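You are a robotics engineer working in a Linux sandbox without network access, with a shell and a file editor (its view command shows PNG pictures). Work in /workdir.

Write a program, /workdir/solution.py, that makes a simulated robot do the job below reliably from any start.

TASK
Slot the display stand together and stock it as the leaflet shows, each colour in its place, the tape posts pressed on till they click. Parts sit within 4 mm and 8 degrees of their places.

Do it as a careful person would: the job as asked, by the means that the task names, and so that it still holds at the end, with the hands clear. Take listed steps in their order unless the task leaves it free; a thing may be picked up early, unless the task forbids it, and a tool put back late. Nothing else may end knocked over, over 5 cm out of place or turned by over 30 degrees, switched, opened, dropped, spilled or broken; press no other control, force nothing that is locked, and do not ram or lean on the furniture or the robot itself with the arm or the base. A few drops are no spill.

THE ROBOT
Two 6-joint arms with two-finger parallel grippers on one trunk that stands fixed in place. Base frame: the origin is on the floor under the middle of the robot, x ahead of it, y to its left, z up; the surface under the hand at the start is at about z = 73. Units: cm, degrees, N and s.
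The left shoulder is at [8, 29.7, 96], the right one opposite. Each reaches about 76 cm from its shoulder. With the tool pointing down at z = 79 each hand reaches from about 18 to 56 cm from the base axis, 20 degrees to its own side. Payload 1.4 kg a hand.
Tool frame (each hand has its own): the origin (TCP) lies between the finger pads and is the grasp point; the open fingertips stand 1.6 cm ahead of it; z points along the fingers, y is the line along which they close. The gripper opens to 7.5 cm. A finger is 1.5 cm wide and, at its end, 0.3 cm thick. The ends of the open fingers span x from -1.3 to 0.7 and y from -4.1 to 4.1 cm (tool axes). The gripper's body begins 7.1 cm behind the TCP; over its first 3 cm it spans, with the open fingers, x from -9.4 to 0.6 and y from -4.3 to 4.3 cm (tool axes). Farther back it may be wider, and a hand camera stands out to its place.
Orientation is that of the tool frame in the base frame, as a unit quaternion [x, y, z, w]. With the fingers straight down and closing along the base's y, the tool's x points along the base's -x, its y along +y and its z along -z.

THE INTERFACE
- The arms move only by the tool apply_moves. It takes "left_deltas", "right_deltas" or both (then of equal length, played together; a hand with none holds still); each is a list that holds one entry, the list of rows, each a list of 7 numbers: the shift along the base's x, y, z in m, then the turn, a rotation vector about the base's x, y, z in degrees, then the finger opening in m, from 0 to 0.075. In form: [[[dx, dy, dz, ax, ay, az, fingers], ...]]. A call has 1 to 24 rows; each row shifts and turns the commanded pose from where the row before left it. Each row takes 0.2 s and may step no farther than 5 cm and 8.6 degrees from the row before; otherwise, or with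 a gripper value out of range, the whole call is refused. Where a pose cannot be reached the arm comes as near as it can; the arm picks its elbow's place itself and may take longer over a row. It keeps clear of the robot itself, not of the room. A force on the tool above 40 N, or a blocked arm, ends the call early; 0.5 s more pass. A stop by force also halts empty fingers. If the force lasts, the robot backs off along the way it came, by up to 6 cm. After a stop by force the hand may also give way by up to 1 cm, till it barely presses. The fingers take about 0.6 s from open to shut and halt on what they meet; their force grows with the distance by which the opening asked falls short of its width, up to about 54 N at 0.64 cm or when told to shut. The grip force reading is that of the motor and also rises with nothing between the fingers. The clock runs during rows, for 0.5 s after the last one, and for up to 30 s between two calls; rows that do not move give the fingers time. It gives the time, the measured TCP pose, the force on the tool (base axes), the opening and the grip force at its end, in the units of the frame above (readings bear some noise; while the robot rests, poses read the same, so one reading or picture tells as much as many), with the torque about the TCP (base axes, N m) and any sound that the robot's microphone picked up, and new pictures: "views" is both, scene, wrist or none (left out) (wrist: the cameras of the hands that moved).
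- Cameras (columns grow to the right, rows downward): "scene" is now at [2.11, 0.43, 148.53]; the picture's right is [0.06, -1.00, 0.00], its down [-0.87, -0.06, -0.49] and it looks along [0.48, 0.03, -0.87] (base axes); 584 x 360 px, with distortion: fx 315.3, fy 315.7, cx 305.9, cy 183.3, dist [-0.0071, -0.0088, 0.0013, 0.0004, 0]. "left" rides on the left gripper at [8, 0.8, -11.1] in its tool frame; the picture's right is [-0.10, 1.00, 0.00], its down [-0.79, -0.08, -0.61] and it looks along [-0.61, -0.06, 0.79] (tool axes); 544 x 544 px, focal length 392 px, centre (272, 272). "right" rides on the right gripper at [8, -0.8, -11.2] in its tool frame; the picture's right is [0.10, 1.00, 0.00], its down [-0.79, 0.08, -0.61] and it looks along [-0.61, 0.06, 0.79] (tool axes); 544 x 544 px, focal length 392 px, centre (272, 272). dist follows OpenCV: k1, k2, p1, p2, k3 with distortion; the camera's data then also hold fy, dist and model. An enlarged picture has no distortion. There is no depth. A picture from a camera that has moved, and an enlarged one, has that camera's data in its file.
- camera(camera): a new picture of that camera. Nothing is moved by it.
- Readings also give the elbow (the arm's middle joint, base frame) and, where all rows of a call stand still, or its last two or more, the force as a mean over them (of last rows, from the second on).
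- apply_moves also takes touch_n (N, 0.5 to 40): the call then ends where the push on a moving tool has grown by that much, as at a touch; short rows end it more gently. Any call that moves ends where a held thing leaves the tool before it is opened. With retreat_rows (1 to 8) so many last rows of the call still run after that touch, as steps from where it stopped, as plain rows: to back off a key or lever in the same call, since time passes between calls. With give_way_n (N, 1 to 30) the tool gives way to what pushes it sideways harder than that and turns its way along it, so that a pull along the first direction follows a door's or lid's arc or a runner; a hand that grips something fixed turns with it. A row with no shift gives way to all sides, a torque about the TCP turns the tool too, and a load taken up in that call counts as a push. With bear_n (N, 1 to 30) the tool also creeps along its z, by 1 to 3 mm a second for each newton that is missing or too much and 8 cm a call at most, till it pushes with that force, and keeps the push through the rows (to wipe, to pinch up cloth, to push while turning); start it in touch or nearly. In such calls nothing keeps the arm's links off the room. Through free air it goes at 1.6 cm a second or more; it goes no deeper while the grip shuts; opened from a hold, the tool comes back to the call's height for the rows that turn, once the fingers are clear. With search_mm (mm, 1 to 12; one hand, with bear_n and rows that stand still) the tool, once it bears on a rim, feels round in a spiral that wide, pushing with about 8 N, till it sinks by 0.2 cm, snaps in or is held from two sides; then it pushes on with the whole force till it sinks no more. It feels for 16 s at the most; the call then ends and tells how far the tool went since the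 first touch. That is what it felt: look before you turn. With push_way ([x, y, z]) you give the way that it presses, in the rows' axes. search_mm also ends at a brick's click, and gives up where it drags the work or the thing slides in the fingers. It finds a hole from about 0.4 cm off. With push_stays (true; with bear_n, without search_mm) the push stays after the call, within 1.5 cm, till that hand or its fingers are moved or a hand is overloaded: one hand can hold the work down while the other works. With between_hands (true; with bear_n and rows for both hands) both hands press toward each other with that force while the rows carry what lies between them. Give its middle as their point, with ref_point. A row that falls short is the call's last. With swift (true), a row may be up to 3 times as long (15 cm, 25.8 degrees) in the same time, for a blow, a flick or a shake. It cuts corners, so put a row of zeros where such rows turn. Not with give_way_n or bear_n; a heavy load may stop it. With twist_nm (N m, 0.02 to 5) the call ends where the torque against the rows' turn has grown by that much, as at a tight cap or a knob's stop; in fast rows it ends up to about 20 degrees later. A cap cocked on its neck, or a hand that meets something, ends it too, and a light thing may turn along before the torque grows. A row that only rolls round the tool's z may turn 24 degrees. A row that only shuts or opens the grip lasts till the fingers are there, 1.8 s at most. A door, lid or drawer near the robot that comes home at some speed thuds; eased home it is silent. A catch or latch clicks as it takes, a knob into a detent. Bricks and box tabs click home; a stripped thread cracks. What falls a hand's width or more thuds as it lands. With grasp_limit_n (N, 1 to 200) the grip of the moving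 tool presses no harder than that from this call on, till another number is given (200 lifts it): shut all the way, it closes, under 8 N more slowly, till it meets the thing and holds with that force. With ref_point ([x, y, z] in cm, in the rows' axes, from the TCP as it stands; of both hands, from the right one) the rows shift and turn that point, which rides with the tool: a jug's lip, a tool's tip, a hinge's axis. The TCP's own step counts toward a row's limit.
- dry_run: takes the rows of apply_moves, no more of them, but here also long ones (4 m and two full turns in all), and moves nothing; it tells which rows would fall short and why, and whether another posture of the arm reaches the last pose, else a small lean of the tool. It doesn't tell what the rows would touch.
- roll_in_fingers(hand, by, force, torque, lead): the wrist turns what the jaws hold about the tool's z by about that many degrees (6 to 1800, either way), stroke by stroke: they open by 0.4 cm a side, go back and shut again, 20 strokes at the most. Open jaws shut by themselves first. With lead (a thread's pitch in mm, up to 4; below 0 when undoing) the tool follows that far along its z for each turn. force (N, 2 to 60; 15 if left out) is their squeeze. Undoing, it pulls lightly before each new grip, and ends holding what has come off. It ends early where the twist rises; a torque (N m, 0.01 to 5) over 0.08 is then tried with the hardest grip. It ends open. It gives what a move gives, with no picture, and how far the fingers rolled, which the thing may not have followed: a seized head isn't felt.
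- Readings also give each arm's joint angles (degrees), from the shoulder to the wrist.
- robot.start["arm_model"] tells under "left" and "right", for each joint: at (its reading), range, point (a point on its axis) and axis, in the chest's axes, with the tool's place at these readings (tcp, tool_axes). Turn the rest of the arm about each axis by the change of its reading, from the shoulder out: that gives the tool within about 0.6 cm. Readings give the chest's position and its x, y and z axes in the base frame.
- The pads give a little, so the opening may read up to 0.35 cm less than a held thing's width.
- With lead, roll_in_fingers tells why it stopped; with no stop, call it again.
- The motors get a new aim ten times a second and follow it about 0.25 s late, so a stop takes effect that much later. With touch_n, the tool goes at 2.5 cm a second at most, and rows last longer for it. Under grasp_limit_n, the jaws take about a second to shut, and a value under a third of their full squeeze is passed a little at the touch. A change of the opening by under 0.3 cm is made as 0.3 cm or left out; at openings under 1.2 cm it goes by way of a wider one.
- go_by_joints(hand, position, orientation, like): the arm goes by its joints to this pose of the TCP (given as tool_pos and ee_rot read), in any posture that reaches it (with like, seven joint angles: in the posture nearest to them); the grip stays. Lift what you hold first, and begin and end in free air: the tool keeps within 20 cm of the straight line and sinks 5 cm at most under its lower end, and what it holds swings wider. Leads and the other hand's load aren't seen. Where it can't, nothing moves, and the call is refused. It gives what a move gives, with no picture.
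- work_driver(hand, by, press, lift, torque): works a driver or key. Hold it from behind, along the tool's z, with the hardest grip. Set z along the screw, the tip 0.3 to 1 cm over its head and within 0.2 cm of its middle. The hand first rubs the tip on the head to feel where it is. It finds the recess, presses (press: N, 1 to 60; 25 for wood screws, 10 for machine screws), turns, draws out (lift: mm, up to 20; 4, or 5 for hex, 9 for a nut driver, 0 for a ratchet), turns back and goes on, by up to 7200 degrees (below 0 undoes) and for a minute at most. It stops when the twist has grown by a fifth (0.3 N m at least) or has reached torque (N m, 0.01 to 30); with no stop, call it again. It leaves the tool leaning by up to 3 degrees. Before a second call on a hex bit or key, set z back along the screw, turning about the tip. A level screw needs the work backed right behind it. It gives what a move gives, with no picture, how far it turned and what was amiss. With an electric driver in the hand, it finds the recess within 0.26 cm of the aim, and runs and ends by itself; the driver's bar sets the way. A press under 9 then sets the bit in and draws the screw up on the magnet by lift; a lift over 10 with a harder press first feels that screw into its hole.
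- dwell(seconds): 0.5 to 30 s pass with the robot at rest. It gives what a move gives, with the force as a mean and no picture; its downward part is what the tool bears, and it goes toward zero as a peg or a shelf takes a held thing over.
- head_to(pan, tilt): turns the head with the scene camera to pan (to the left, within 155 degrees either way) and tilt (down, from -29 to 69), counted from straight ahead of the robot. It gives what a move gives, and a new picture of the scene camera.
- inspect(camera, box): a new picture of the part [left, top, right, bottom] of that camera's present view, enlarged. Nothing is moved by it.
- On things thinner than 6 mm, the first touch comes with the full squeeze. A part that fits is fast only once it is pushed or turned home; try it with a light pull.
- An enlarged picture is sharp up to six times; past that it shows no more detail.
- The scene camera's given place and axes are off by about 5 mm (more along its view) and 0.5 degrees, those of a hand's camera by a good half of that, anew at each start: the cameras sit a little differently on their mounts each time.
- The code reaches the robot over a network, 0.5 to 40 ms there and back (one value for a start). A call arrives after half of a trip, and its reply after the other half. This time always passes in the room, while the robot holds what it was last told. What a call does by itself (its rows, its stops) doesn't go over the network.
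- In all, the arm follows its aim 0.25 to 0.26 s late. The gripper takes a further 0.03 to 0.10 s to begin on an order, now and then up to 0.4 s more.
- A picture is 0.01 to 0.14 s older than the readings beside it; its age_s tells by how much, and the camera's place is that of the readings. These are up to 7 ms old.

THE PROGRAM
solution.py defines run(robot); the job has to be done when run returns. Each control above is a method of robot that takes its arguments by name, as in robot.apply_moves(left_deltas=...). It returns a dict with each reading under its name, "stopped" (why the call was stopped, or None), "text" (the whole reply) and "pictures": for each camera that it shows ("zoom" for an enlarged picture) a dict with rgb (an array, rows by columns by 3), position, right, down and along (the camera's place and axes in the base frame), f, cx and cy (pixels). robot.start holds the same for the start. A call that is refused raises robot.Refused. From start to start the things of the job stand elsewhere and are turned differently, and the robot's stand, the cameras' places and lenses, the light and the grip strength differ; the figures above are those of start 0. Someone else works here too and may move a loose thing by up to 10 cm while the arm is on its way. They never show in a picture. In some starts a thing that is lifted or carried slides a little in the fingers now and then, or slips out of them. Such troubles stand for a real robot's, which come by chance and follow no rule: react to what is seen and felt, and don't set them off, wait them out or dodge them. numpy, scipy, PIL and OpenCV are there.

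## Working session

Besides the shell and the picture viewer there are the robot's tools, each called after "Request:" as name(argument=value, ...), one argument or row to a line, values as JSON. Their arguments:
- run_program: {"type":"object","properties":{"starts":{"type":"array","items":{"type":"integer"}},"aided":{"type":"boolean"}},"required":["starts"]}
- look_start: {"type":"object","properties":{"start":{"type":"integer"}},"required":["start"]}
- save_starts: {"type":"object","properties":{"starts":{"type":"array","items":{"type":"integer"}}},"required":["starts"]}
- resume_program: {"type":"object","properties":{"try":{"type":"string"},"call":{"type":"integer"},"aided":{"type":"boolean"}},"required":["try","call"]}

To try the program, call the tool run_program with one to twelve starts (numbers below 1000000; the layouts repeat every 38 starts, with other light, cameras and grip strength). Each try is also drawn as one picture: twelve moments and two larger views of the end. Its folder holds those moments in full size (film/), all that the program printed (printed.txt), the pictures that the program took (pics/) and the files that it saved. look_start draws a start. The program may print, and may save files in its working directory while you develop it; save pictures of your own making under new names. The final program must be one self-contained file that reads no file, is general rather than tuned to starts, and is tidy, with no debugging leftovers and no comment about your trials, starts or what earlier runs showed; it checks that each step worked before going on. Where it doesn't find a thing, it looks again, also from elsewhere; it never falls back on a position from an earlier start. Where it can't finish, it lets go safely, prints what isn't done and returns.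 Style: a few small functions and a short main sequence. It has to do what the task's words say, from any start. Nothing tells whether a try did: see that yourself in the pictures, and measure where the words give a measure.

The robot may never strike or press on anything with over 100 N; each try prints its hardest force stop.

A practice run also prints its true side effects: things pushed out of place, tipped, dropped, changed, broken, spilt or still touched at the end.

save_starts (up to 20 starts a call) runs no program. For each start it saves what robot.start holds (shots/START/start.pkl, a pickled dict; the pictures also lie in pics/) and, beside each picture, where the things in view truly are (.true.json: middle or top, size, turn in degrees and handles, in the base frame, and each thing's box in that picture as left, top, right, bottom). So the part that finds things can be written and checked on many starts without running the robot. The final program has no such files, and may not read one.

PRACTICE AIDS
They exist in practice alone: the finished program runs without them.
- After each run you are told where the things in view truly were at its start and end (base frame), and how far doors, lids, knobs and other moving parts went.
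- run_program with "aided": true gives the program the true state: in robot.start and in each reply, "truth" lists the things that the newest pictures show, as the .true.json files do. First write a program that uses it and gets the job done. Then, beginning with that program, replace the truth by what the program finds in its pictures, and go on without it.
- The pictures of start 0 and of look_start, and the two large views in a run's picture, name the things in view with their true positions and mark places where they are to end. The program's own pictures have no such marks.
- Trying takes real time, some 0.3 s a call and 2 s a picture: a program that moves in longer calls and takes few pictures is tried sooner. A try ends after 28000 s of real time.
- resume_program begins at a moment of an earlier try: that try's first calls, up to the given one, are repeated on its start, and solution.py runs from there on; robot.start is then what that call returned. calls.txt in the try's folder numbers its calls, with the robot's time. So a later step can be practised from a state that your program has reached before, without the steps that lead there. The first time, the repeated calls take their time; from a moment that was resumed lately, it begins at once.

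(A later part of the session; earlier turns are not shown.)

```bash
cd /workdir && cat src/a_geom.py src/c_fit.py src/d_kin.py
```

```text
import contextlib
import itertools

import cv2
import numpy as np
from scipy.sparse.csgraph import dijkstra
from scipy.spatial.distance import cdist
from scipy.spatial.transform import Rotation

cv2.setNumThreads(1)
X, Y, Z = np.eye(3)
RNG = np.random.default_rng(0)


# ---------------------------------------------------------------- poses

def rot(axis, degrees):
    return Rotation.from_rotvec(np.asarray(axis, float) * degrees, degrees=True).as_matrix()


def pose(p=(0, 0, 0), R=np.eye(3)):
    T = np.eye(4)
    T[:3, :3], T[:3, 3] = R, p
    return T


def inv(T):
    return pose(-T[:3, :3].T @ T[:3, 3], T[:3, :3].T)


def apply(T, points):
    return np.asarray(points, float) @ T[:3, :3].T + T[:3, 3]


def unit(v):
    return v / np.maximum(np.linalg.norm(v, axis=-1, keepdims=True), 1e-9)


def shifted(T, shift):
    return pose(T[:3, 3] + shift, T[:3, :3])


def twist(step, pivot):
    """The motion that shifts pivot by step[:3] (cm) and turns about it by step[3:] (degrees)."""
    R = rot(step[3:], 1)
    return pose(pivot + step[:3] - R @ pivot, R)


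def gap(A, B):
    """Shift and turn, in base axes, that lead from pose A to pose B."""
    return np.r_[B[:3, 3] - A[:3, 3], Rotation.from_matrix(B[:3, :3] @ A[:3, :3].T).as_rotvec(degrees=True)]


def yaw_of(T):
    return np.degrees(np.arctan2(T[1, 0], T[0, 0]))


def level_pose(T, z):
    return pose([*T[:2, 3], z], rot(Z, yaw_of(T)))


def tilt_of(T):
    return np.degrees(np.arccos(np.clip(T[2, 2], -1, 1)))


def wrap(angle, period=360):
    return (angle + period / 2) % period - period / 2
# ---------------------------------------------------------------- shapes and their edges

class Shape:
    """Points along a part's edges, with the two faces that meet there, and the solids that fill it."""

    def __init__(self, colour, spacing):
        self.tint, self.colour, self.spacing = colour, unit(np.array(colour, float)), spacing
        self.rows, self.boxes, self.rounds = np.zeros((0, 4, 3)), [], []

    def edge(self, a, b, face1, face2):
        length = np.linalg.norm(b - a)
        count = max(1, round(length / self.spacing * (1.5 if length < 4 else 1)))
        for share in (np.arange(count) + 0.5) / count:
            self.rows = np.r_[self.rows, [[a + share * (b - a), unit(b - a), face1, face2]]]

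    def rim(self, corners, face, hole=False):
        """The border of a flat face, or of a hole in it; the corners run anticlockwise about face."""
        corners = np.array(corners, float)
        for a, b in zip(corners, np.roll(corners, -1, 0)):
            self.edge(a, b, face, unit(np.cross(b - a, face)) * (-1 if hole else 1))

    def plate(self, corners, across):
        """A flat outline, anticlockwise about across, drawn out by that vector."""
        corners, face = np.array(corners, float), unit(across)
        self.rim(corners + across, face)
        self.rim(corners[::-1], -face)
        for a, b, c in zip(np.roll(corners, 1, 0), corners, np.roll(corners, -1, 0)):
            if np.cross(b - a, c - b) @ face > 0.7 * np.linalg.norm(b - a) * np.linalg.norm(c - b):
                self.edge(b, b + across, unit(np.cross(b - a, face)), unit(np.cross(c - b, face)))

    def block(self, half_x, half_y, low, high):
        self.plate(square(0, 0, half_x, half_y, low), Z * (high - low))
        self.boxes.append([(-half_x, -half_y, low), (half_x, half_y, high)])

    def lathe(self, x, profile):
        """A turned form round an upright axis; the profile's (radius, z) run with the solid on their left."""
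        profile = np.array(profile, float)
        faces = unit(np.diff(profile, axis=0)[:, ::-1] * [1, -1])
        for (radius, z), face1, face2 in zip(profile[1:], faces, faces[1:]):
            for angle in np.linspace(0, 360, max(12, round(11 * radius / self.spacing)), endpoint=False):
                plane = np.array([rot(Z, angle) @ X, Z])
                row = [x * X + (radius, z) @ plane, np.cross(Z, plane[0]), face1 @ plane, face2 @ plane]
                self.rows = np.r_[self.rows, [row]]
        self.rounds += [(x, 0, a[0], a[1], b[1]) for a, b in zip(profile, profile[1:]) if a[0] == b[0] and a[1] < b[1]]

    def seen_from(self, eye):
        """Edge points turned to the eye: place, direction, the way into the part, and whether both sides show it."""
        point, along, face1, face2 = self.rows.transpose(1, 0, 2)
        ray = unit(eye - point)
        shows1, shows2 = (face1 * ray).sum(1), (face2 * ray).sum(1)
        rows = np.c_[point, along, np.where((shows1 > shows2)[:, None], -face2, -face1),
                     np.minimum(shows1, shows2) > 0, face1 + face2][np.maximum(shows1, shows2) > 0.06]
        for x, y, radius, low, high in self.rounds:
            to = eye[:2] - [x, y]
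            spread = np.degrees(np.arccos(min(1, radius / np.linalg.norm(to))))
            for out in (rot(Z, s * spread) @ unit(np.r_[to, 0]) for s in (-1, 1)):
                for z in np.linspace(low + 0.15, high - 0.15, round(2 * (high - low) / self.spacing) + 1):
                    rows = np.r_[rows, [np.r_[[x, y, z] + radius * out, Z, -out, 0, out]]]
        return rows

    def hides(self, eye, points):
        ray, hidden = points - eye, np.zeros(len(points), bool)
        ray = np.where(abs(ray) < 1e-9, 1e-9, ray)
        for low, high in self.boxes:
            a, b = (low - eye) / ray, (high - eye) / ray
            hidden |= np.minimum(a, b).max(1).clip(0) < np.maximum(a, b).min(1).clip(max=1)
        for x, y, radius, low, high in self.rounds:
            off, flat = eye[:2] - [x, y], (ray[:, :2] ** 2).sum(1)
            mid = -(ray[:, :2] @ off) / flat
            half = np.sqrt(np.maximum(mid ** 2 - (off @ off - radius ** 2) / flat, 0))
            a, b = (low - eye[2]) / ray[:, 2], (high - eye[2]) / ray[:, 2]
            hidden |= np.maximum(mid - half, np.minimum(a, b)).clip(0) < np.minimum(mid + half, np.maximum(a, b)).clip(max=1)
        return hidden


def square(x, y, half_x, half_y, z):
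    return [(x - half_x, y - half_y, z), (x + half_x, y - half_y, z), (x + half_x, y + half_y, z), (x - half_x, y + half_y, z)]


DECK = Shape((40, 40, 40), 1)  # the robot's own deck, which hides the table's front from a hand camera above it
DECK.boxes = [[(-20, -44, 0), (17, 44, 85.7)]]


# ---------------------------------------------------------------- pictures and fitting

class View:
    """A picture with its camera: T holds the camera's right, down and along axes and its place."""

    def __init__(self, picture, gain=1.0):
        self.f, self.centre = picture["f"], np.array([picture["cx"], picture["cy"]]) - 0.5
        self.rgb = (picture["rgb"] * gain).astype(np.float32)
        if "dist" in picture:
            lens = np.array([[self.f, 0, self.centre[0]], [0, picture["fy"], self.centre[1]], [0, 0, 1]])
            plain = np.array([[self.f, 0, self.centre[0]], [0, self.f, self.centre[1]], [0, 0, 1]])
            self.rgb = cv2.undistort(self.rgb, lens, picture["dist"], None, plain)
        axes = np.array([picture[k] for k in ("right", "down", "along")]).T
        self.T = pose(picture["position"], Rotation.from_matrix(axes).as_matrix())
        self.smooth = cv2.GaussianBlur(self.rgb, (0, 0), 0.8)
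        self.free = np.zeros(self.rgb.shape[:2], np.uint8)
        self.free[3:-3, 3:-3] = 1

    def pixels(self, points):
        local = apply(inv(self.T), points)
        return self.centre + self.f * local[..., :2] / np.maximum(local[..., 2:], 0.5)

    def on_level(self, pixel, z):
        """The point at height z that shows at this pixel."""
        ray = self.T[:3, :3] @ np.r_[(np.asarray(pixel) - self.centre) / self.f, 1]
        return self.T[:3, 3] + ray * (z - self.T[2, 3]) / ray[2]

    def sample(self, image, pixels):
        pixels = pixels.astype(np.float32)
        return cv2.remap(image, pixels[..., 0], pixels[..., 1], cv2.INTER_LINEAR)

    def cover(self, points, margin):
        """Leave out the part of the picture that a convex solid with these corners hides."""
        hull = cv2.convexHull(self.pixels(points).clip(-4000, 4000).astype(np.int32))
        cv2.fillConvexPoly(self.free, hull, 0)
        cv2.polylines(self.free, [hull], True, 0, 2 * margin)


def visible_edges(view, bodies, others):
    """The bodies' edge points that should show in the view, in base axes, with their colours and bodies' numbers."""
    eye, found = view.T[:3, 3], []
    for number, (shape, T) in enumerate(bodies):
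        rows = shape.seen_from(apply(inv(T), eye))
        R = T[:3, :3].T
        found.append(np.c_[apply(T, rows[:, :3]), rows[:, 3:6] @ R, rows[:, 6:9] @ R, rows[:, 9],
                           rows[:, 10:] @ R, np.tile([*shape.colour, number], (len(rows), 1))])
    rows = np.concatenate(found)
    rows = rows[apply(inv(view.T), rows[:, :3])[:, 2] > 3]
    if len(rows):
        rows = rows[view.sample(view.free, view.pixels(rows[None, :, :3]))[0] > 0]
    for shape, T in list(bodies) + list(others) + [(DECK, np.eye(4))]:
        rows = rows[~shape.hides(apply(inv(T), eye), apply(inv(T), rows[:, :3] + 0.06 * rows[:, 10:13]))]
    return rows


def edge_normals(view, rows):
    """Each edge point's pixel, the ways along and across the edge, and the pixels across for a cm along each axis."""
    point = rows[:, :3]
    at = view.pixels(point)
    along = unit(view.pixels(point + 0.01 * rows[:, 3:6]) - at)
    across = along[:, ::-1] * [1, -1]
    across *= np.where(((view.pixels(point + 0.01 * rows[:, 6:9]) - at) * across).sum(1) < 0, -1, 1)[:, None]
    push = np.stack([((view.pixels(point + 0.01 * axis) - at) * across).sum(1) * 100 for axis in (X, Y, Z)], 1)
    return at, along, across, push


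def edge_search(view, rows, reach):
    """Looks across each expected edge. Gives, for each pixel of the way, the worth and the offset of an edge there."""
    at, along, across, _ = edge_normals(view, rows)
    steps = np.arange(-reach - 3, reach + 4)
    line = at[:, None] + steps[:, None] * across[:, None]
    left, mid, right = (view.sample(view.smooth, line + s * along[:, None]) for s in (-1.5, 0, 1.5))
    colour = (left + mid + right) / 3
    change = np.linalg.norm(colour[:, 2:] - colour[:, :-2], axis=2)
    before, peak, after = change[:, 1:-3], change[:, 2:-2], change[:, 3:-1]
    askew = np.linalg.norm(left - right, axis=2)[:, 3:-3] / 1.5
    contrast = peak / (np.linalg.norm(colour[:, 3:-3], axis=2) + 40)
    worth = ((peak > before) & (peak >= after)) * contrast ** 2 / (contrast ** 2 + 0.05 ** 2)
    worth *= np.exp(-(askew / (0.55 * peak + 1e-6)) ** 2) * (peak > 4)
    alike = np.exp(-(1 - (unit(colour) * rows[:, None, 13:16]).sum(2)) / 0.018)
    worth *= 0.2 + 0.8 * alike[:, 6:] * np.where(rows[:, 9:10] > 0, np.sqrt(alike[:, :-6]), 1)
    worth *= view.sample(view.free, line[:, 3:-3])
    offset = steps[3:-3] + 0.5 * (before - after) / np.minimum(before - 2 * peak + after, -1e-6)
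    return worth.astype(np.float32), np.where(worth > 0, offset, 0).astype(np.float32)


def settle(slope, worth, offset, guesses, widths, start):
    """Draws each guess to the edges near it, with a narrowing window. Gives guesses, scores and information."""
    reach, index = worth.shape[1] // 2, np.arange(len(slope))
    share = min(1, 12 * max(slope.shape[1], 5) / len(slope))
    for width in widths:
        kernel = np.exp(-0.5 * (np.arange(-int(3 * width), int(3 * width) + 1) / width) ** 2)[None].astype(np.float32)
        mass, moment = (cv2.filter2D(a, -1, kernel, borderType=cv2.BORDER_CONSTANT) for a in (worth, worth * offset))
        for _ in range(3):
            column = np.rint(guesses @ slope.T + reach).astype(int).clip(0, 2 * reach)
            near = mass[index, column].clip(0)
            weight = near / (near + 0.3) * share / (0.4 * width) ** 2
            facts = (weight[:, None] * slope.T) @ slope + np.eye(slope.shape[1])
            pull = (weight * moment[index, column] / (near + 1e-6)) @ slope - start
            guesses = np.linalg.solve(facts, pull[..., None])[..., 0]
    return guesses, near.clip(max=1).sum(1) * share - 0.35 * ((guesses + start) ** 2).sum(1), facts


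def best_guess(slope, worth, offset, start):
    """Tries many poses within the doubt and keeps the one that meets the most edges."""
    reach = worth.shape[1] // 2
    width = max(2.0, reach / 12)
    spread = cv2.GaussianBlur(worth, (6 * int(width) + 1, 1), width).clip(max=0.4 / width)
    guesses = RNG.normal(size=(2500, slope.shape[1])) * RNG.uniform(0.3, 1.4, (2500, 1)) - start
    some = RNG.permutation(len(slope))[:300]
    column = np.rint(guesses @ slope[some].T + reach).astype(int).clip(0, 2 * reach)
    guesses = np.r_[guesses[np.argsort(-spread[some, column].sum(1))[:50]], [0 * start]]
    guesses, scores, _ = settle(slope, worth, offset, guesses, np.geomspace(1.3 * width, 1.3, 4), start)
    return guesses[scores.argmax()]


class Play:
    """A way in which things may lie otherwise than thought: doubt holds a twist about pivot for each sigma."""

    def __init__(self, pivot, doubt, motion=np.eye(4)):
        self.pivot, self.doubt, self.spread = pivot, doubt, doubt @ doubt.T
        self.state = np.linalg.lstsq(doubt, gap(pose(pivot), motion @ pose(pivot)), rcond=None)[0]

    def motion(self):
        return twist(self.doubt @ self.state, self.pivot)

    def slope(self, points, push):
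        return np.c_[push, np.radians(np.cross(points - self.pivot, push))] @ self.doubt


def moved(T, plays):
    for play in plays:
        T = play.motion() @ T
    return T


class Fit:
    """Sets the plays so that the bodies, as (shape, pose, plays), lie on the views, as (view, pose, plays)."""

    def __init__(self, views, bodies, plays, others=()):
        self.views, self.bodies, self.plays, self.others = views, bodies, plays, others
        self.hits, self.owners = np.zeros(0, bool), np.zeros(0, int)
        for first in (True, False):
            for play in plays:
                self.search(play, first)
        for reach, widths in ((10, (2.0, 1.2)), (6, (1.0,)), (6, (1.0,))):
            self.refine(reach, widths)

    def expected(self):
        """For each view, the edges that should show in it, and the pixels by which each play moves them."""
        bodies = [(shape, moved(T, plays)) for shape, T, plays in self.bodies]
        for view, T, camera in self.views:
            view.T = moved(T, camera)
            rows = visible_edges(view, bodies, self.others)
            if len(rows) > 3:
                push, owner = edge_normals(view, rows)[3], rows[:, -1].astype(int)
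                signs = [np.array([(play in plays) - (play in camera) for _, _, plays in self.bodies]) for play in self.plays]
                yield view, rows, [play.slope(rows[:, :3], push) * sign[owner, None] for play, sign in zip(self.plays, signs)]

    def search(self, play, first):
        """Searches one play widely; the first time by those edges only that the later plays move less."""
        number, seen = self.plays.index(play), []
        for view, rows, slopes in self.expected():
            sizes = [np.linalg.norm(slope, axis=1) for slope in slopes[number:None if first else number + 1]]
            use = sizes[0] > 0.8 * np.max(sizes, 0)
            if use.any():
                seen.append((view, rows[use], slopes[number][use]))
        if sum(len(rows) for _, rows, _ in seen) >= 12:
            slope = np.concatenate([slope for _, _, slope in seen])
            reach = int(np.clip(np.percentile(np.linalg.norm(slope, axis=1), 85) * (3 if first else 1.5), 10, 110))
            worth, offset = map(np.concatenate, zip(*(edge_search(view, rows, reach) for view, rows, _ in seen)))
            play.state = play.state + best_guess(slope, worth, offset, play.state)

    def refine(self, reach, widths):
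        found = [(np.hstack(slopes), *edge_search(view, rows, reach), rows[:, -1],
                  view.f / np.linalg.norm(rows[:, :3] - view.T[:3, 3], axis=1)) for view, rows, slopes in self.expected()]
        if found:
            slope, worth, offset, self.owners, scale = map(np.concatenate, zip(*found))
            state = np.concatenate([play.state for play in self.plays])
            step, _, facts = settle(slope, worth, offset, 0 * state[None], widths, state)
            near = abs(offset - (slope @ step[0])[:, None]) < (0.06 * scale).clip(1.3)[:, None]
            self.hits = (worth * near).max(1) > 0.25
            ends, spread = np.cumsum([len(play.state) for play in self.plays]), np.linalg.inv(facts[0])
            for play, end in zip(self.plays, ends):
                own = slice(end - len(play.state), end)
                play.state, play.spread = play.state + step[0, own], play.doubt @ spread[own, own] @ play.doubt.T

    def match(self, *numbers):
        """The share of the expected edges that were found, of these bodies or of all."""
        hits = self.hits[np.isin(self.owners, numbers)] if numbers else self.hits
        return hits.sum() / max(len(hits), 20)


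def locate(views, bodies, pivot, doubt, others=()):
    """Lays bodies that move as one on the views. Gives their play and how well they match."""
    play = Play(pivot, doubt)
    fit = Fit([(view, view.T, []) for view in views], [(shape, T, [play]) for shape, T in bodies], [play], others)
    return play, fit.match()


def doubt(shift, turn):
    """Independent doubts about a pose: cm along and degrees about the base axes."""
    sigma = np.r_[np.ones(3) * shift, np.ones(3) * turn]
    return np.diag(sigma)[:, sigma > 0]
# ---------------------------------------------------------------- the arm's kinematics

LOWEST = np.array([-146, -86, 4, -86.5, 4, -116.5])
HIGHEST = np.array([171, 116, 156, 86.5, 176, 116.5])
STIFFNESS = np.array([80, 80, 80, 10, 10, 10.0])  # N m per radian
WRIST_TO_TCP = np.array([4.4, 0, 16.63])


def turn(index, degrees):
    """The rotation about base axis number index."""
    c, s, R = np.cos(np.radians(degrees)), np.sin(np.radians(degrees)), np.eye(3)
    a, b = (index + 1) % 3, (index + 2) % 3
    R[a, a], R[a, b], R[b, a], R[b, b] = c, -s, s, c
    return R


def chain(side, q):
    """Tool pose, and a point on and the axis of each joint. side is 1 for the left arm, -1 for the right."""
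    p, R, points, axes = np.array([6, 30.0 * side, 96]), np.eye(3), [], []
    links = ((2, 0, 0), (0, 0, 26.4), (-6, 0, 24.5), (0, 0, 7.4), (0, 0, 0), (0, 0, 0))
    for angle, index, sign, link in zip(q, (2, 1, 1, 1, 0, 1), (-side, 1, 1, 1, -side, 1), links):
        points.append(p)
        axes.append(sign * R[:, index])
        R = R @ turn(index, sign * angle)
        p = p + R @ link
    R = R @ turn(0, 90 * side)
    return pose(p + R @ WRIST_TO_TCP, R), np.array(points), np.array(axes)


def jacobian(side, q):
    """Shift (cm) and turn (degrees) of the tool for a degree of each joint."""
    T, points, axes = chain(side, q)
    return np.c_[np.radians(np.cross(axes, T[:3, 3] - points)), axes].T


def joints_for(side, T):
    """Joint angles for a tool pose, and the degrees to spare to the nearest limit (below 0: out of reach)."""
    wrist = apply(T, -WRIST_TO_TCP) - [6, 30 * side, 96]
    yaw = np.degrees(np.arctan2(wrist[1], wrist[0]))
    M = turn(2, -yaw) @ T[:3, :3] @ turn(0, -90 * side)
    pitch = np.arctan2(-side * M[0, 1], -side * M[2, 1]) % (2 * np.pi)
    out, up = np.hypot(*wrist[:2]) - 2 - 7.4 * np.sin(pitch), wrist[2] - 7.4 * np.cos(pitch)
    upper, fore = 26.4, np.hypot(6, 24.5)
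    stretch = (out ** 2 + up ** 2 - upper ** 2 - fore ** 2) / (2 * upper * fore)
    bend = np.arccos(np.clip(stretch, -1, 1))
    shoulder = np.arctan2(out, up) - np.arctan2(fore * np.sin(bend), upper + fore * np.cos(bend))
    elbow = bend + np.arctan2(6, 24.5)
    q = np.r_[-side * yaw, np.degrees([shoulder, elbow, pitch - shoulder - elbow, np.arccos(np.clip(M[1, 1], -1, 1)),
                                       np.arctan2(-side * M[1, 0], side * M[1, 2])])]
    return q, min((q - LOWEST).min(), (HIGHEST - q).min(), np.degrees(bend) - 22 - 100 * max(0, stretch - 1))


def pointing(azimuth, lean):
    """Fingers down, then leant outward by lean toward azimuth; they close along a level line."""
    return turn(2, azimuth) @ turn(1, -lean) @ np.diag([-1.0, 1, -1])
```

```bash
cd /workdir && cat src/d_parts.py src/e_survey.py src/f_arm.py
```

```text
# ---------------------------------------------------------------- the kit (cm; each part's origin is the middle of its underside)

TABLE = 73.0
MAT = np.array([90, 120, 95.0])  # all colours are given for a light in which the table's mat shows like this
WOOD = (188, 152, 92)
TABS, STEPS = (-5.97, -0.67, 4.63), (3.91, 7.41, 10.91)


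def base_shape():
    shape = Shape(WOOD, 0.7)
    shape.block(10, 12, 0, 1.8)
    for y in (-9.5, 9.5):
        shape.rim(square(0, y, 7.04, 0.34, 1.8), Z, hole=True)
    return shape


def side_shape():
    shape = Shape(WOOD, 0.6)
    outline = [(-8.5, 1.26), (-6.95, 1.26), (-6.95, 0.15), (-6.8, 0), (6.8, 0), (6.95, 0.15), (6.95, 1.26), (9.62, 1.26),
               (9.62, 19.9), (8.84, 19.9), (8.84, 17.9), (8.16, 17.9), (8.16, 19.9), (7.37, 19.9), (7.37, STEPS[2])]
    shape.boxes = [[(-6.95, -0.3, 0), (6.95, 0.3, 1.3)], [(7.37, -0.3, 1.3), (9.62, 0.3, 19.9)]]
    for x, z, front, below in zip(TABS[::-1], STEPS[::-1], (2.05, -3.25, -8.5), STEPS[1::-1] + (None,)):
        outline += [(x + 1, z), (x + 1, z + 0.85), (x + 0.85, z + 1), (x - 0.85, z + 1), (x - 1, z + 0.85), (x - 1, z),
                    (front, z)] + [(front, below)] * bool(below)
        shape.boxes += [[(front, -0.3, 1.3), (7.37, 0.3, z)], [(x - 0.9, -0.3, z), (x + 0.9, 0.3, z + 1)]]
    shape.plate([(x, 0.3, z) for x, z in outline], -0.6 * Y)
    return shape


def header_shape(colour):
    shape = Shape(colour, 0.6)
    half = [(9.15, 0), (9.15, 1.8), (9.85, 1.8), (9.85, 0), (11.5, 0), (11.5, 4.8), (11.27, 5.37), (10.7, 5.6)]
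    shape.plate([(x, 0.3, z) for x, z in half + [(-x, z) for x, z in half[::-1]]], -0.6 * Y)
    shape.boxes = [[(-11.5, -0.3, 1.8), (11.5, 0.3, 5.6)], [(-9.15, -0.3, 0), (9.15, 0.3, 1.8)],
                   [(9.85, -0.3, 0), (11.5, 0.3, 1.8)], [(-11.5, -0.3, 0), (-9.85, 0.3, 1.8)]]
    return shape


def shelf_shape(colour, squares=(), pockets=(), pegs=()):
    shape = Shape(colour, 0.5)
    shape.block(11.5, 2.5, 0, 1)
    for x in (-9.5, 9.5):
        shape.rim(square(x, 0, 0.34, 1.05, 1), Z, hole=True)
    for x in squares:
        shape.rim(square(x, 0, 1.56, 1.56, 1), Z, hole=True)
    for x in pockets:
        shape.lathe(x, [(2, 1), (1.46, 1), (1.46, 0.4)])
    for x in pegs:
        shape.lathe(x, [(0, 1), (0.3, 1), (0.3, 1.93), (0, 1.93)])
    return shape


def round_shape(colour, *profiles):
    shape = Shape(colour, 0.35)
    for profile in profiles:
        shape.lathe(0, profile)
    return shape


def block_shape(colour, half_x, half_y, low, high):
    shape = Shape(colour, 0.35 if half_x < 2 else 1.0)
    shape.block(half_x, half_y, low, high)
    return shape


POST = [[(0, 0), (1.38, 0), (1.38, 2.6), (1.18, 2.8), (0, 2.8)]]
ROLL = [[(1.55, 0), (2.1, 0), (2.1, 1.5), (1.55, 1.5), (1.55, 0)]]
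JAR = [[(0, 0.03), (1.385, 0.03), (1.385, 2.8)], [(0, 2.8), (1.36, 2.8), (1.36, 3.73), (0, 3.73)]]


class Part:
    """A piece of the kit: T is where it is, seat where it belongs on the base, period the turn that leaves it alike."""

    def __init__(self, name, shape, period, seat=(0, 0, 0), seat_yaw=0):
        self.name, self.kind, self.shape, self.period = name, name.split()[-1], shape, period
        self.seat, self.T, self.seated, self.cleared, self.tries = pose(seat, rot(Z, seat_yaw)), None, False, False, 0
        self.weight = {"side": 0.9, "shelf": 0.6, "header": 0.45}.get(self.kind, 0.1)
        self.low, self.high = shape.rows[:, 0].min(0), shape.rows[:, 0].max(0)
        self.width = 2.16 if name == "base" else 2 * self.high[1]  # between the fingers; the base is taken beside a slot

    def body(self):
        return self.shape, self.T

    def middle(self):
        return apply(self.T, (self.low + self.high) / 2)


def make_kit():
    """The parts in the order of the leaflet's steps."""
    thirds, quarters = (5.6, 0, -5.6), (6.6, 2.2, -2.2, -6.6)
    kit = [Part("base", base_shape(), 180)]
    kit += [Part(name + " side", side_shape(), 360, (0, y, 0.54)) for name, y in (("right", -9.5), ("left", 9.5))]
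    kit += [Part("white shelf", shelf_shape((218, 226, 198), squares=thirds), 180, (TABS[0], 0, 4.45), 90),
            Part("pink shelf", shelf_shape((212, 131, 144), pockets=quarters), 180, (TABS[1], 0, 7.95), 90),
            Part("yellow shelf", shelf_shape((212, 187, 48), pegs=thirds), 180, (TABS[2], 0, 11.45), 90)]
    for name, y in zip(("left", "middle", "right"), thirds):
        kit.append(Part(name + " post", round_shape(WOOD, *POST), 0, (TABS[2], y, 12.45)))
    for (name, colour), y in zip({"teal": (58, 143, 126), "pink": (200, 128, 138), "purple": (108, 78, 140)}.items(), thirds):
        kit.append(Part(name + " roll", round_shape(colour, *ROLL), 0, (TABS[2], y, 12.45)))
    for (name, colour), y in zip({"red": (194, 72, 60), "gold": (208, 181, 74), "green": (82, 153, 78),
                                  "blue": (62, 108, 165)}.items(), quarters):
        kit.append(Part(name + " jar", round_shape(colour, *JAR), 0, (TABS[1], y, 8.35)))
    for (name, colour), y in zip({"orange": (195, 125, 42), "black": (44, 48, 43), "teal": (52, 138, 120)}.items(), thirds):
        kit.append(Part(name + " stamp", block_shape(colour, 1.46, 1.46, 0.38, 2.33), 90, (TABS[0], y, 4.85)))
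    return kit + [Part("header", header_shape((108, 70, 138)), 360, (8.5, 0, 16.64), -90)]
# ---------------------------------------------------------------- finding things on the table

CELL = 0.25
GRID = np.stack(np.meshgrid(np.arange(12, 90, CELL), np.arange(-64, 54, CELL), indexing="ij"), -1)


def likeness(rgb, colour, light=0.5):
    off = np.log(rgb.clip(0) + 12) - np.log(np.array(colour) + 12.0)
    mean = off.mean(-1, keepdims=True)
    return np.exp(-((off - mean) ** 2).sum(-1) / 0.04 - (mean[..., 0] / light) ** 2)


def from_above(views, z):
    """The views laid out on the level z as a map over GRID; black where nothing shows."""
    points = np.dstack([GRID, np.full(GRID.shape[:2], z)])
    total, weight = 0, 1e-6
    for view in views:
        pixels = view.pixels(points)
        shows = view.sample(view.free, pixels)[..., None].astype(np.float32)
        total, weight = total + shows * view.sample(view.smooth, pixels), weight + shows
    return total / weight


def mat_gain(rgb):
    """What brings a picture that shows the mat to the usual light."""
    red, green, blue = rgb.reshape(-1, 3).T + 1.0
    mat = (green > 1.06 * red) & (green > 1.04 * blue) & (green < 1.7 * red) & (green > 35)
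    return MAT / np.median(rgb.reshape(-1, 3)[mat], 0) if mat.mean() > 0.01 else np.ones(3)


def footprint(part, yaw, margin):
    reach = int((np.hypot(*part.high[:2]) + 1.5) / CELL)
    offsets = np.stack(np.meshgrid(*[np.arange(-reach, reach + 1) * CELL] * 2, indexing="ij"), -1) @ rot(Z, yaw)[:2, :2]
    if part.period == 0:
        radius = np.linalg.norm(offsets, axis=2)
        return ((radius < part.high[0] + margin) & (radius >= (part.kind == "roll") * (1.6 - margin))).astype(np.float32)
    return (abs(offsets) < part.high[:2] + margin).all(2).astype(np.float32)


def likely_poses(views, part, level, allowed, count):
    """Places where a patch of the part's colour and size stands out."""
    alike = likeness(from_above(views, level + part.high[2] * (1 if part.kind != "header" else 0.8)), part.shape.tint)
    yaws = {0: [0], 90: [0, 22, 45, 67]}.get(part.period, np.arange(-40, 41, 4))
    scores = []
    for yaw in yaws:
        inside = footprint(part, yaw, 0)
        around = footprint(part, yaw, 1.4) - footprint(part, yaw, 0.5)
        scores.append(cv2.filter2D(alike.astype(np.float32), -1, inside / inside.sum() - 0.8 * around / around.sum()))
    best, found = np.max(scores, 0) * allowed, []
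    while len(found) < count and best.max() > 0.06:
        cell = np.unravel_index(best.argmax(), best.shape)
        found.append((best[cell], pose(np.r_[GRID[cell], level], rot(Z, yaws[np.argmax([s[cell] for s in scores])]))))
        best[np.linalg.norm(GRID - GRID[cell], axis=2) < 2.5] = 0
    return found


def resting_doubt(part, shift, turn):
    return doubt([shift, shift, 0], [0, 0, turn if part.period else 0])


def find(views, part, others, mat):
    """The part's pose on the mat or in the rack, or None."""
    level, free, results = TABLE + 0.6 * (part.kind == "header"), mat.astype(float), []
    for other in others:
        local = apply(inv(other.T), np.dstack([GRID, np.full(GRID.shape[:2], other.T[2, 3])]))
        free[(abs(local[..., :2]) < other.high[:2] + 0.3).all(2)] = 0
    for score, T in likely_poses(views, part, level, free, 4):
        for turned in (T @ pose(R=rot(Z, yaw)) for yaw in ((0, 15, 30, 45, 60, 75) if part.period == 90 else (0,))):
            if not results or score > 0.4 * results[0][0]:
                play, match = locate(views, [(part.shape, turned)], T[:3, 3],
                                     resting_doubt(part, 0.5, 6 if part.period == 90 else 2), [other.body() for other in others])
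                results.append((score, match, play.motion() @ turned))
    score, match, T = max(results, key=lambda r: r[0] + 1.5 * r[1], default=(0, 0, None))
    return T if match > 0.5 else None


def bare_mat(views):
    """Maps over GRID of where the bare mat shows, and of the whole mat."""
    bare = (likeness(from_above(views, TABLE), MAT, light=1.2) > 0.5).astype(np.uint8)
    labels, sizes = cv2.connectedComponentsWithStats(cv2.morphologyEx(bare, cv2.MORPH_OPEN, np.ones((5, 5))))[1:3]
    cells = np.argwhere(np.isin(labels, 1 + np.nonzero(sizes[1:, -1] > 40 / CELL ** 2)[0]))
    return bare, cv2.fillConvexPoly(0 * bare, cv2.convexHull(cells[:, ::-1].astype(np.int32)), 1)
# ---------------------------------------------------------------- one arm, its hand and its camera

FINGER_END = np.array([-0.2, 0, 1.6])
RUN_UP = np.array([0.3, 0, -0.8, 0, 0, 0])  # the best way to come to rest: from above and from the front
FRICTION = np.array([0.35, 1.35, 0.8, 0.8, 0.85, 0.75])  # degrees by which a moving joint trails its command
PLAY = np.diag([0.13, 0.13, 0.13, 0.3, 0.3, 0.3]) ** 2  # what the learnt offsets leave unexplained


class Trouble(Exception):
    """A step went otherwise than planned and has to be begun again."""


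def corners(low, high):
    return np.array([(x, y, z) for x in (low[0], high[0]) for y in (low[1], high[1]) for z in (low[2], high[2])], float)


def hand_hulls(width):
    """Convex pieces of the gripper, in tool axes."""
    cuts = [corners((back, 0, z), (0.6, thick, z)) for back, thick, z in
            ((-0.95, 0.33, 1.62), (-3.3, 0.8, -1.2), (-6.3, 2.7, -4.4), (-9.4, 2.7, -7))]
    fingers = [(np.r_[a, b] + Y * width / 2) * [1, s, 1] for a, b in zip(cuts, cuts[1:]) for s in (-1, 1)]
    return fingers + [corners((-9.4, -6, -9), (0.7, 6, -6.6))]


class Arm:
    """Steers by joint angles, since friction and give act joint by joint, and learns how far the readings are off."""

    def __init__(self, robot, side):
        self.robot, self.side, self.name = robot, side, "left" if side > 0 else "right"
        self.sag, self.friction = np.zeros(6), FRICTION.copy()
        self.offsets, self.local = np.zeros(15), np.eye(4)
        self.unsure = np.diag([0.7, 0.7, 0.7, 1.2, 1.2, 1.2, 0.2, 0.2, 0.2, 0.5, 0.5, 0.5, 0.6, 0.6, 0.3]) ** 2
        self.opening, self.gain, self.wrench, self.held, self.hold = 7.5, 1.0, np.zeros(6), None, None
        self.clicked, self.meant = False, None
        self.read(robot.start)
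        self.aim, self.synced = self.q, False
        self.mount = inv(chain(side, self.q)[0]) @ View(robot.start["pictures"][self.name]).T

    def read(self, reply):
        """Joins the joint readings with the finer reading of the tool's pose."""
        q = np.delete(reply[self.name + "_joint angles"], 2)
        T = pose(reply[self.name + "_tool_pos"], Rotation.from_quat(reply[self.name + "_ee_rot"]).as_matrix())
        weight = np.array([60, 60, 60, 14, 14, 14.0])
        J = jacobian(self.side, q) * weight[:, None]
        self.q = q + np.linalg.solve(J.T @ J + 200 * np.eye(6), J.T @ (gap(chain(self.side, q)[0], T) * weight))
        self.width = reply[self.name + "_grip_width"]
        self.clicked |= any(line.startswith("heard") and ("snap" in line or "click" in line) for line in reply["text"].split("\n"))

    def effect(self, q):
        """How the offsets (of the joints, the tool and the shoulder) move the tool."""
        return np.c_[jacobian(self.side, q), np.kron(np.eye(2), chain(self.side, q)[0][:3, :3]), np.eye(6)[:, :3]]

    def hand(self, q=None):
        """Where the tool truly is, as far as is known."""
        q = self.q if q is None else q
        T = chain(self.side, q)[0]
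        return twist(self.effect(q) @ self.offsets, T[:3, 3]) @ T @ self.local

    def load(self):
        """What the hand holds, as a list of bodies."""
        return [(self.held.shape, self.hand() @ self.hold)] if self.held else []

    def clamped(self, hold):
        """The nearest hold that the pads allow: against the one that was meant, the part can only slide between them."""
        return twist(gap(np.eye(4), hold @ inv(self.meant)) * [1, 0, 1, 0, 1, 0], np.zeros(3)) @ self.meant

    def joints(self, T):
        q, spare = joints_for(self.side, T)
        for _ in range(2):
            q, spare = joints_for(self.side, T @ inv(self.hand(q)) @ chain(self.side, q)[0])
        if spare < -12:
            raise Trouble("out of reach")
        return q.clip(LOWEST, HIGHEST)

    def bend(self, q, wrench=np.zeros(6)):
        """How far the command must lead the joints to carry the load and to bring this force (N) and torque (N cm) to bear."""
        load = np.r_[0, 0, self.held.weight if self.held else 0, 0, 0, 0]
        return np.degrees(jacobian(self.side, q).T @ ((wrench + load) * np.repeat([np.degrees(1), 1], 3)) / 100 / STIFFNESS)

    def lead(self, ways):
        """How far the command must lead joints that turn these ways (-1 to 1)."""
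        return self.sag + ways * self.friction

    def aims(self, path, bends):
        """Commands that lead along a path of joint angles, ahead of it by the joints' friction."""
        path = np.r_[[self.q], path]
        ways = np.r_[path[1:2] - path[:1], np.diff(path, axis=0)] * (len(path) - 1)
        aims = (path + self.lead(np.sign(ways) * (abs(ways) > 0.1)) + bends).clip(LOWEST, HIGHEST)
        return np.r_[aims, aims[-1:]]

    def rows(self, aims):
        poses = [chain(self.side, q)[0] for q in np.r_[[self.aim], aims]]
        self.aim = aims[-1]
        return [[*(gap(A, B) * [0.01, 0.01, 0.01, 1, 1, 1]), self.opening / 100] for A, B in zip(poses, poses[1:])]

    def play(self, aims, **options):
        """Sends joint commands, with as many rows between them as the limits of a row ask for."""
        dense = []
        for a, b in zip(np.r_[[self.aim], aims], aims):
            step = gap(chain(self.side, a)[0], chain(self.side, b)[0])
            count = int(max(np.linalg.norm(step[:3]) / 4, np.linalg.norm(step[3:]) / 7.5)) + 1
            dense += list(np.linspace(a, b, count + 1)[1:])
        for first in range(0, len(dense), 24):
            reply = self.robot.apply_moves(**{self.name + "_deltas": [self.rows(dense[first:first + 24])]}, **options)
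            self.after(reply)
        return reply

    def after(self, reply):
        self.read(reply)
        if reply["stopped"] or self.name + " hand out of reach" in reply["text"]:
            self.aim, self.synced = self.q, False
            raise Trouble(reply["stopped"] or "out of reach")

    def follow(self, path, learn=True):
        """Goes along a path through free air, and learns the friction from where it ends."""
        start, self.wrench = self.q, np.zeros(6)
        way = path[-1] - (path[-2] if len(path) > 1 else start)
        self.play(self.aims(path, [self.bend(q) for q in np.r_[[start], path]]))
        ways = np.sign(way) * (abs(way) * len(path) > 0.1) * learn
        most = np.where((self.q - start) * ways > 0.25, 0.7, 0.2) * abs(ways)
        missing = (0.6 * (path[-1] - self.q)).clip(-most, most)
        self.sag = self.sag + 0.6 * missing
        self.friction = (self.friction + 0.4 * missing * ways).clip(0.65 * FRICTION, 1.35 * FRICTION)

    def push(self, T, forces=(), rows=4, sway=()):
        """Works in touch: goes toward T, ever ready to sink, and brings forces to bear, each given with its point.

        Then come the further forces of sway, a list for each row.
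        """
        down = np.linalg.solve(jacobian(self.side, self.q), np.r_[-Z, 0, 0, 0])
        lag = self.lead((down / 0.3).clip(-1, 1))
        goal, wrench = self.joints(T), self.wrench_of(forces)
        steps = list(zip(np.linspace(self.q, goal, rows + 1), np.linspace(self.wrench, wrench, rows + 1)))[1:]
        steps += [(goal, wrench + self.wrench_of(more)) for more in list(sway) + [()]]
        self.wrench = wrench
        return self.play(np.clip([q + lag + self.bend(q, load) for q, load in steps], LOWEST, HIGHEST))

    def wrench_of(self, forces):
        return sum((np.r_[force, np.cross(point - self.hand()[:3, 3], force)] for point, force in forces), np.zeros(6))

    def poise(self, T, point, scale, tries=16):
        """Comes to rest just over T, where a dip leads point (tool axes) to its place; scale weighs the miss.

        Each try is a run-up with all joints, so that friction is alike each time.
        """
        target, self.wrench = apply(T, point), np.zeros(6)
        way = self.dip_line(target)[0]
        goal = self.joints(shifted(T, -0.45 * way))
        J = jacobian(self.side, goal)
        ways = np.array(min(itertools.product((-1, 1), (1,), *[(-1, 1)] * 4),
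                            key=lambda ways: np.linalg.norm((J @ ways - RUN_UP) * [1, 1, 0.5, 0.1, 0.1, 0.1])))
        for count in range(tries):
            aims = [goal - ways + self.lead(-ways)] * 2 + list(np.linspace(goal - ways, goal, 5) + self.lead(ways))
            self.play(np.clip(aims + aims[-1:] + self.bend(goal), LOWEST, HIGHEST))
            self.sag = self.sag + (goal - self.q).clip(-0.8, 0.8) / min(count + 1.2, 3)
            miss = apply(self.hand(), point) - target
            if np.linalg.norm((miss + miss[2] * way) @ scale) < 1 + count / 8:
                break

    def dip_line(self, place):
        """How a place on the hand moves, and how far the shoulder turns, for each cm that the shoulder alone lowers it."""
        _, joints, axes = chain(self.side, self.q)
        way = np.cross(axes[1], place - joints[1])
        return way / -way[2], np.degrees(1 / -way[2])

    def dip(self, T, point, depth):
        """Lowers point (tool axes) to depth under its place at T, with the shoulder alone, which keeps it on a known line."""
        aims = np.tile((self.aim + self.q + self.sag + self.bend(self.q)) / 2, (5, 1))
        for count in range(3):
            place = apply(self.hand(), point)
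            height = place[2] - apply(T, point)[2]
            if height > 0.08 or not count:
                aims[:, 1] = self.aim[1] + np.array([0, 1, 2, 3, 3]) / 3 * (height + depth) * self.dip_line(place)[1]
                self.play(aims.clip(LOWEST, HIGHEST))

    def line(self, T, step):
        start = self.hand()
        way = gap(start, T)
        count = int(max(np.linalg.norm(way[:3]) / step, np.linalg.norm(way[3:]) / (3 * step))) + 1
        return np.array([self.joints(twist(way * (k + 1) / count, start[:3, 3]) @ start) for k in range(count)])

    def go(self, T, step=0.8, learn=True):
        """Moves the tool straight to T, by step (cm) in each row."""
        self.follow(self.line(T, step), learn)

    def reach(self, T, within=0.2):
        """Goes to T and makes up for what friction has left of the way."""
        for count in range(7):
            self.go(T)
            if np.linalg.norm(gap(self.hand(), T) * [1, 1, 0.7, 0.1, 0.1, 0.1]) < within * (1 + count / 4):
                return
        raise Trouble("the hand is held up")

    def jump(self, T):
        """Sets the commanded pose outright, since it isn't known at the start or after a stop."""
        with contextlib.suppress(self.robot.Refused):
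            q, turned = joints_for(self.side, T)[0], Rotation.from_matrix(T[:3, :3]).as_quat()
            self.read(self.robot.go_by_joints(hand=self.name, position=T[:3, 3], orientation=turned, like=np.insert(q, 2, 0)))
            self.aim, self.sag, self.synced = q, np.zeros(6), True

    def grip(self, opening, **options):
        self.opening = opening
        self.play(np.array([self.aim] * 3), **options)

    def home(self):
        return pose([15, 54 * self.side, 98], pointing(70 * self.side, 10))

    def view(self, focus=None):
        """A picture of the hand camera with the gripper masked; enlarged round the points of focus."""
        T = self.hand()
        if focus is None:
            view = View(self.robot.camera(camera=self.name)["pictures"][self.name], self.gain)
        else:
            view = View(self.robot.inspect(camera=self.name, box=self.box_round(focus))["pictures"]["zoom"], self.gain)
        view.T = T @ self.mount
        self.mask(view)
        return view

    def mask(self, view):
        for hull in hand_hulls(self.width + 0.15 * bool(self.held)):
            view.cover(apply(self.hand(), hull), int(view.f / 130))

    def box_round(self, points):
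        local = apply(inv(self.hand() @ self.mount), points)
        pixels = (272 + 392 * local[:, :2] / local[:, 2:].clip(2)).clip(0, 544)
        half = np.clip(np.ptp(pixels, axis=0).max() / 2 + 32, 60, 272)
        middle = ((pixels.min(0) + pixels.max(0)) / 2).clip(half, 544 - half)
        return [int(v) for v in (*(middle - half), *(middle + half))]

    def doubt(self, slack=0.0):
        """How far the hand may be from where the readings put it, against things known to within slack (cm)."""
        A = self.effect(self.q)
        return 1.3 * np.linalg.cholesky(A @ self.unsure @ A.T + PLAY + np.diag(slack * np.repeat([1, 2], 3)) ** 2)

    def sight(self, views, bodies):
        """Tells from things whose places are known where the hand truly is, and learns the offsets from it."""
        T, A = self.hand(), self.effect(self.q)
        play, match = locate(views, bodies, T[:3, 3], self.doubt())
        if match < 0.7:
            play, match = max((play, match), locate(views, bodies, T[:3, 3], self.doubt(0.6)), key=lambda found: found[1])
        if match < 0.45:
            return False
        true, self.local = inv(play.motion()) @ T, np.eye(4)
        gain = self.unsure @ A.T @ np.linalg.inv(A @ self.unsure @ A.T + PLAY + play.spread)
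        self.offsets = self.offsets + gain @ gap(self.hand(), true)
        self.unsure = self.unsure - gain @ A @ self.unsure + 0.02 ** 2 * np.eye(15)
        self.local = inv(self.hand()) @ true
        for view in views:
            view.T = true @ self.mount
        return True

    def find_fingertips(self):
        """Sets the camera's place on the hand right by the open fingertips. Needs a plain background."""
        tips = np.array([(0.5, s * (self.width / 2 + 0.2), 1.55) for s in (-1, 1)])
        view, rays = self.view(apply(self.hand(), tips)), []
        view.T = self.mount
        for tip in tips:
            pixels = view.pixels(tip) + np.dstack(np.meshgrid(*[np.arange(-25, 25, 0.25) * view.f / 392] * 2))
            light = view.sample(view.rgb.max(2), pixels)
            dark = np.percentile(light[-40:], 8)
            finger = (light < dark + 0.4 * (np.median(light[:40]) - dark)).astype(np.uint8)
            labels = cv2.connectedComponents(cv2.morphologyEx(finger, cv2.MORPH_OPEN, np.ones((5, 5))))[1]
            row, column = np.nonzero(labels == np.bincount(labels[-1], labels[-1] > 0).argmax())
            end = pixels[row, column][row <= row.min() + 8].mean(0)
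            rays.append(self.mount[:3, :3] @ unit(np.r_[(end - view.centre) / view.f, 1]))
        reach, miss = np.linalg.lstsq(np.c_[-rays[0], rays[1]], tips[1] - tips[0], rcond=None)[:2]
        place = tips.mean(0) - (reach[:, None] * rays).mean(0)
        if miss[0] > 0.12 ** 2 or np.linalg.norm(place - self.mount[:3, 3]) > 1.1:
            return False
        self.mount = pose(place, self.mount[:3, :3])
        return True
```

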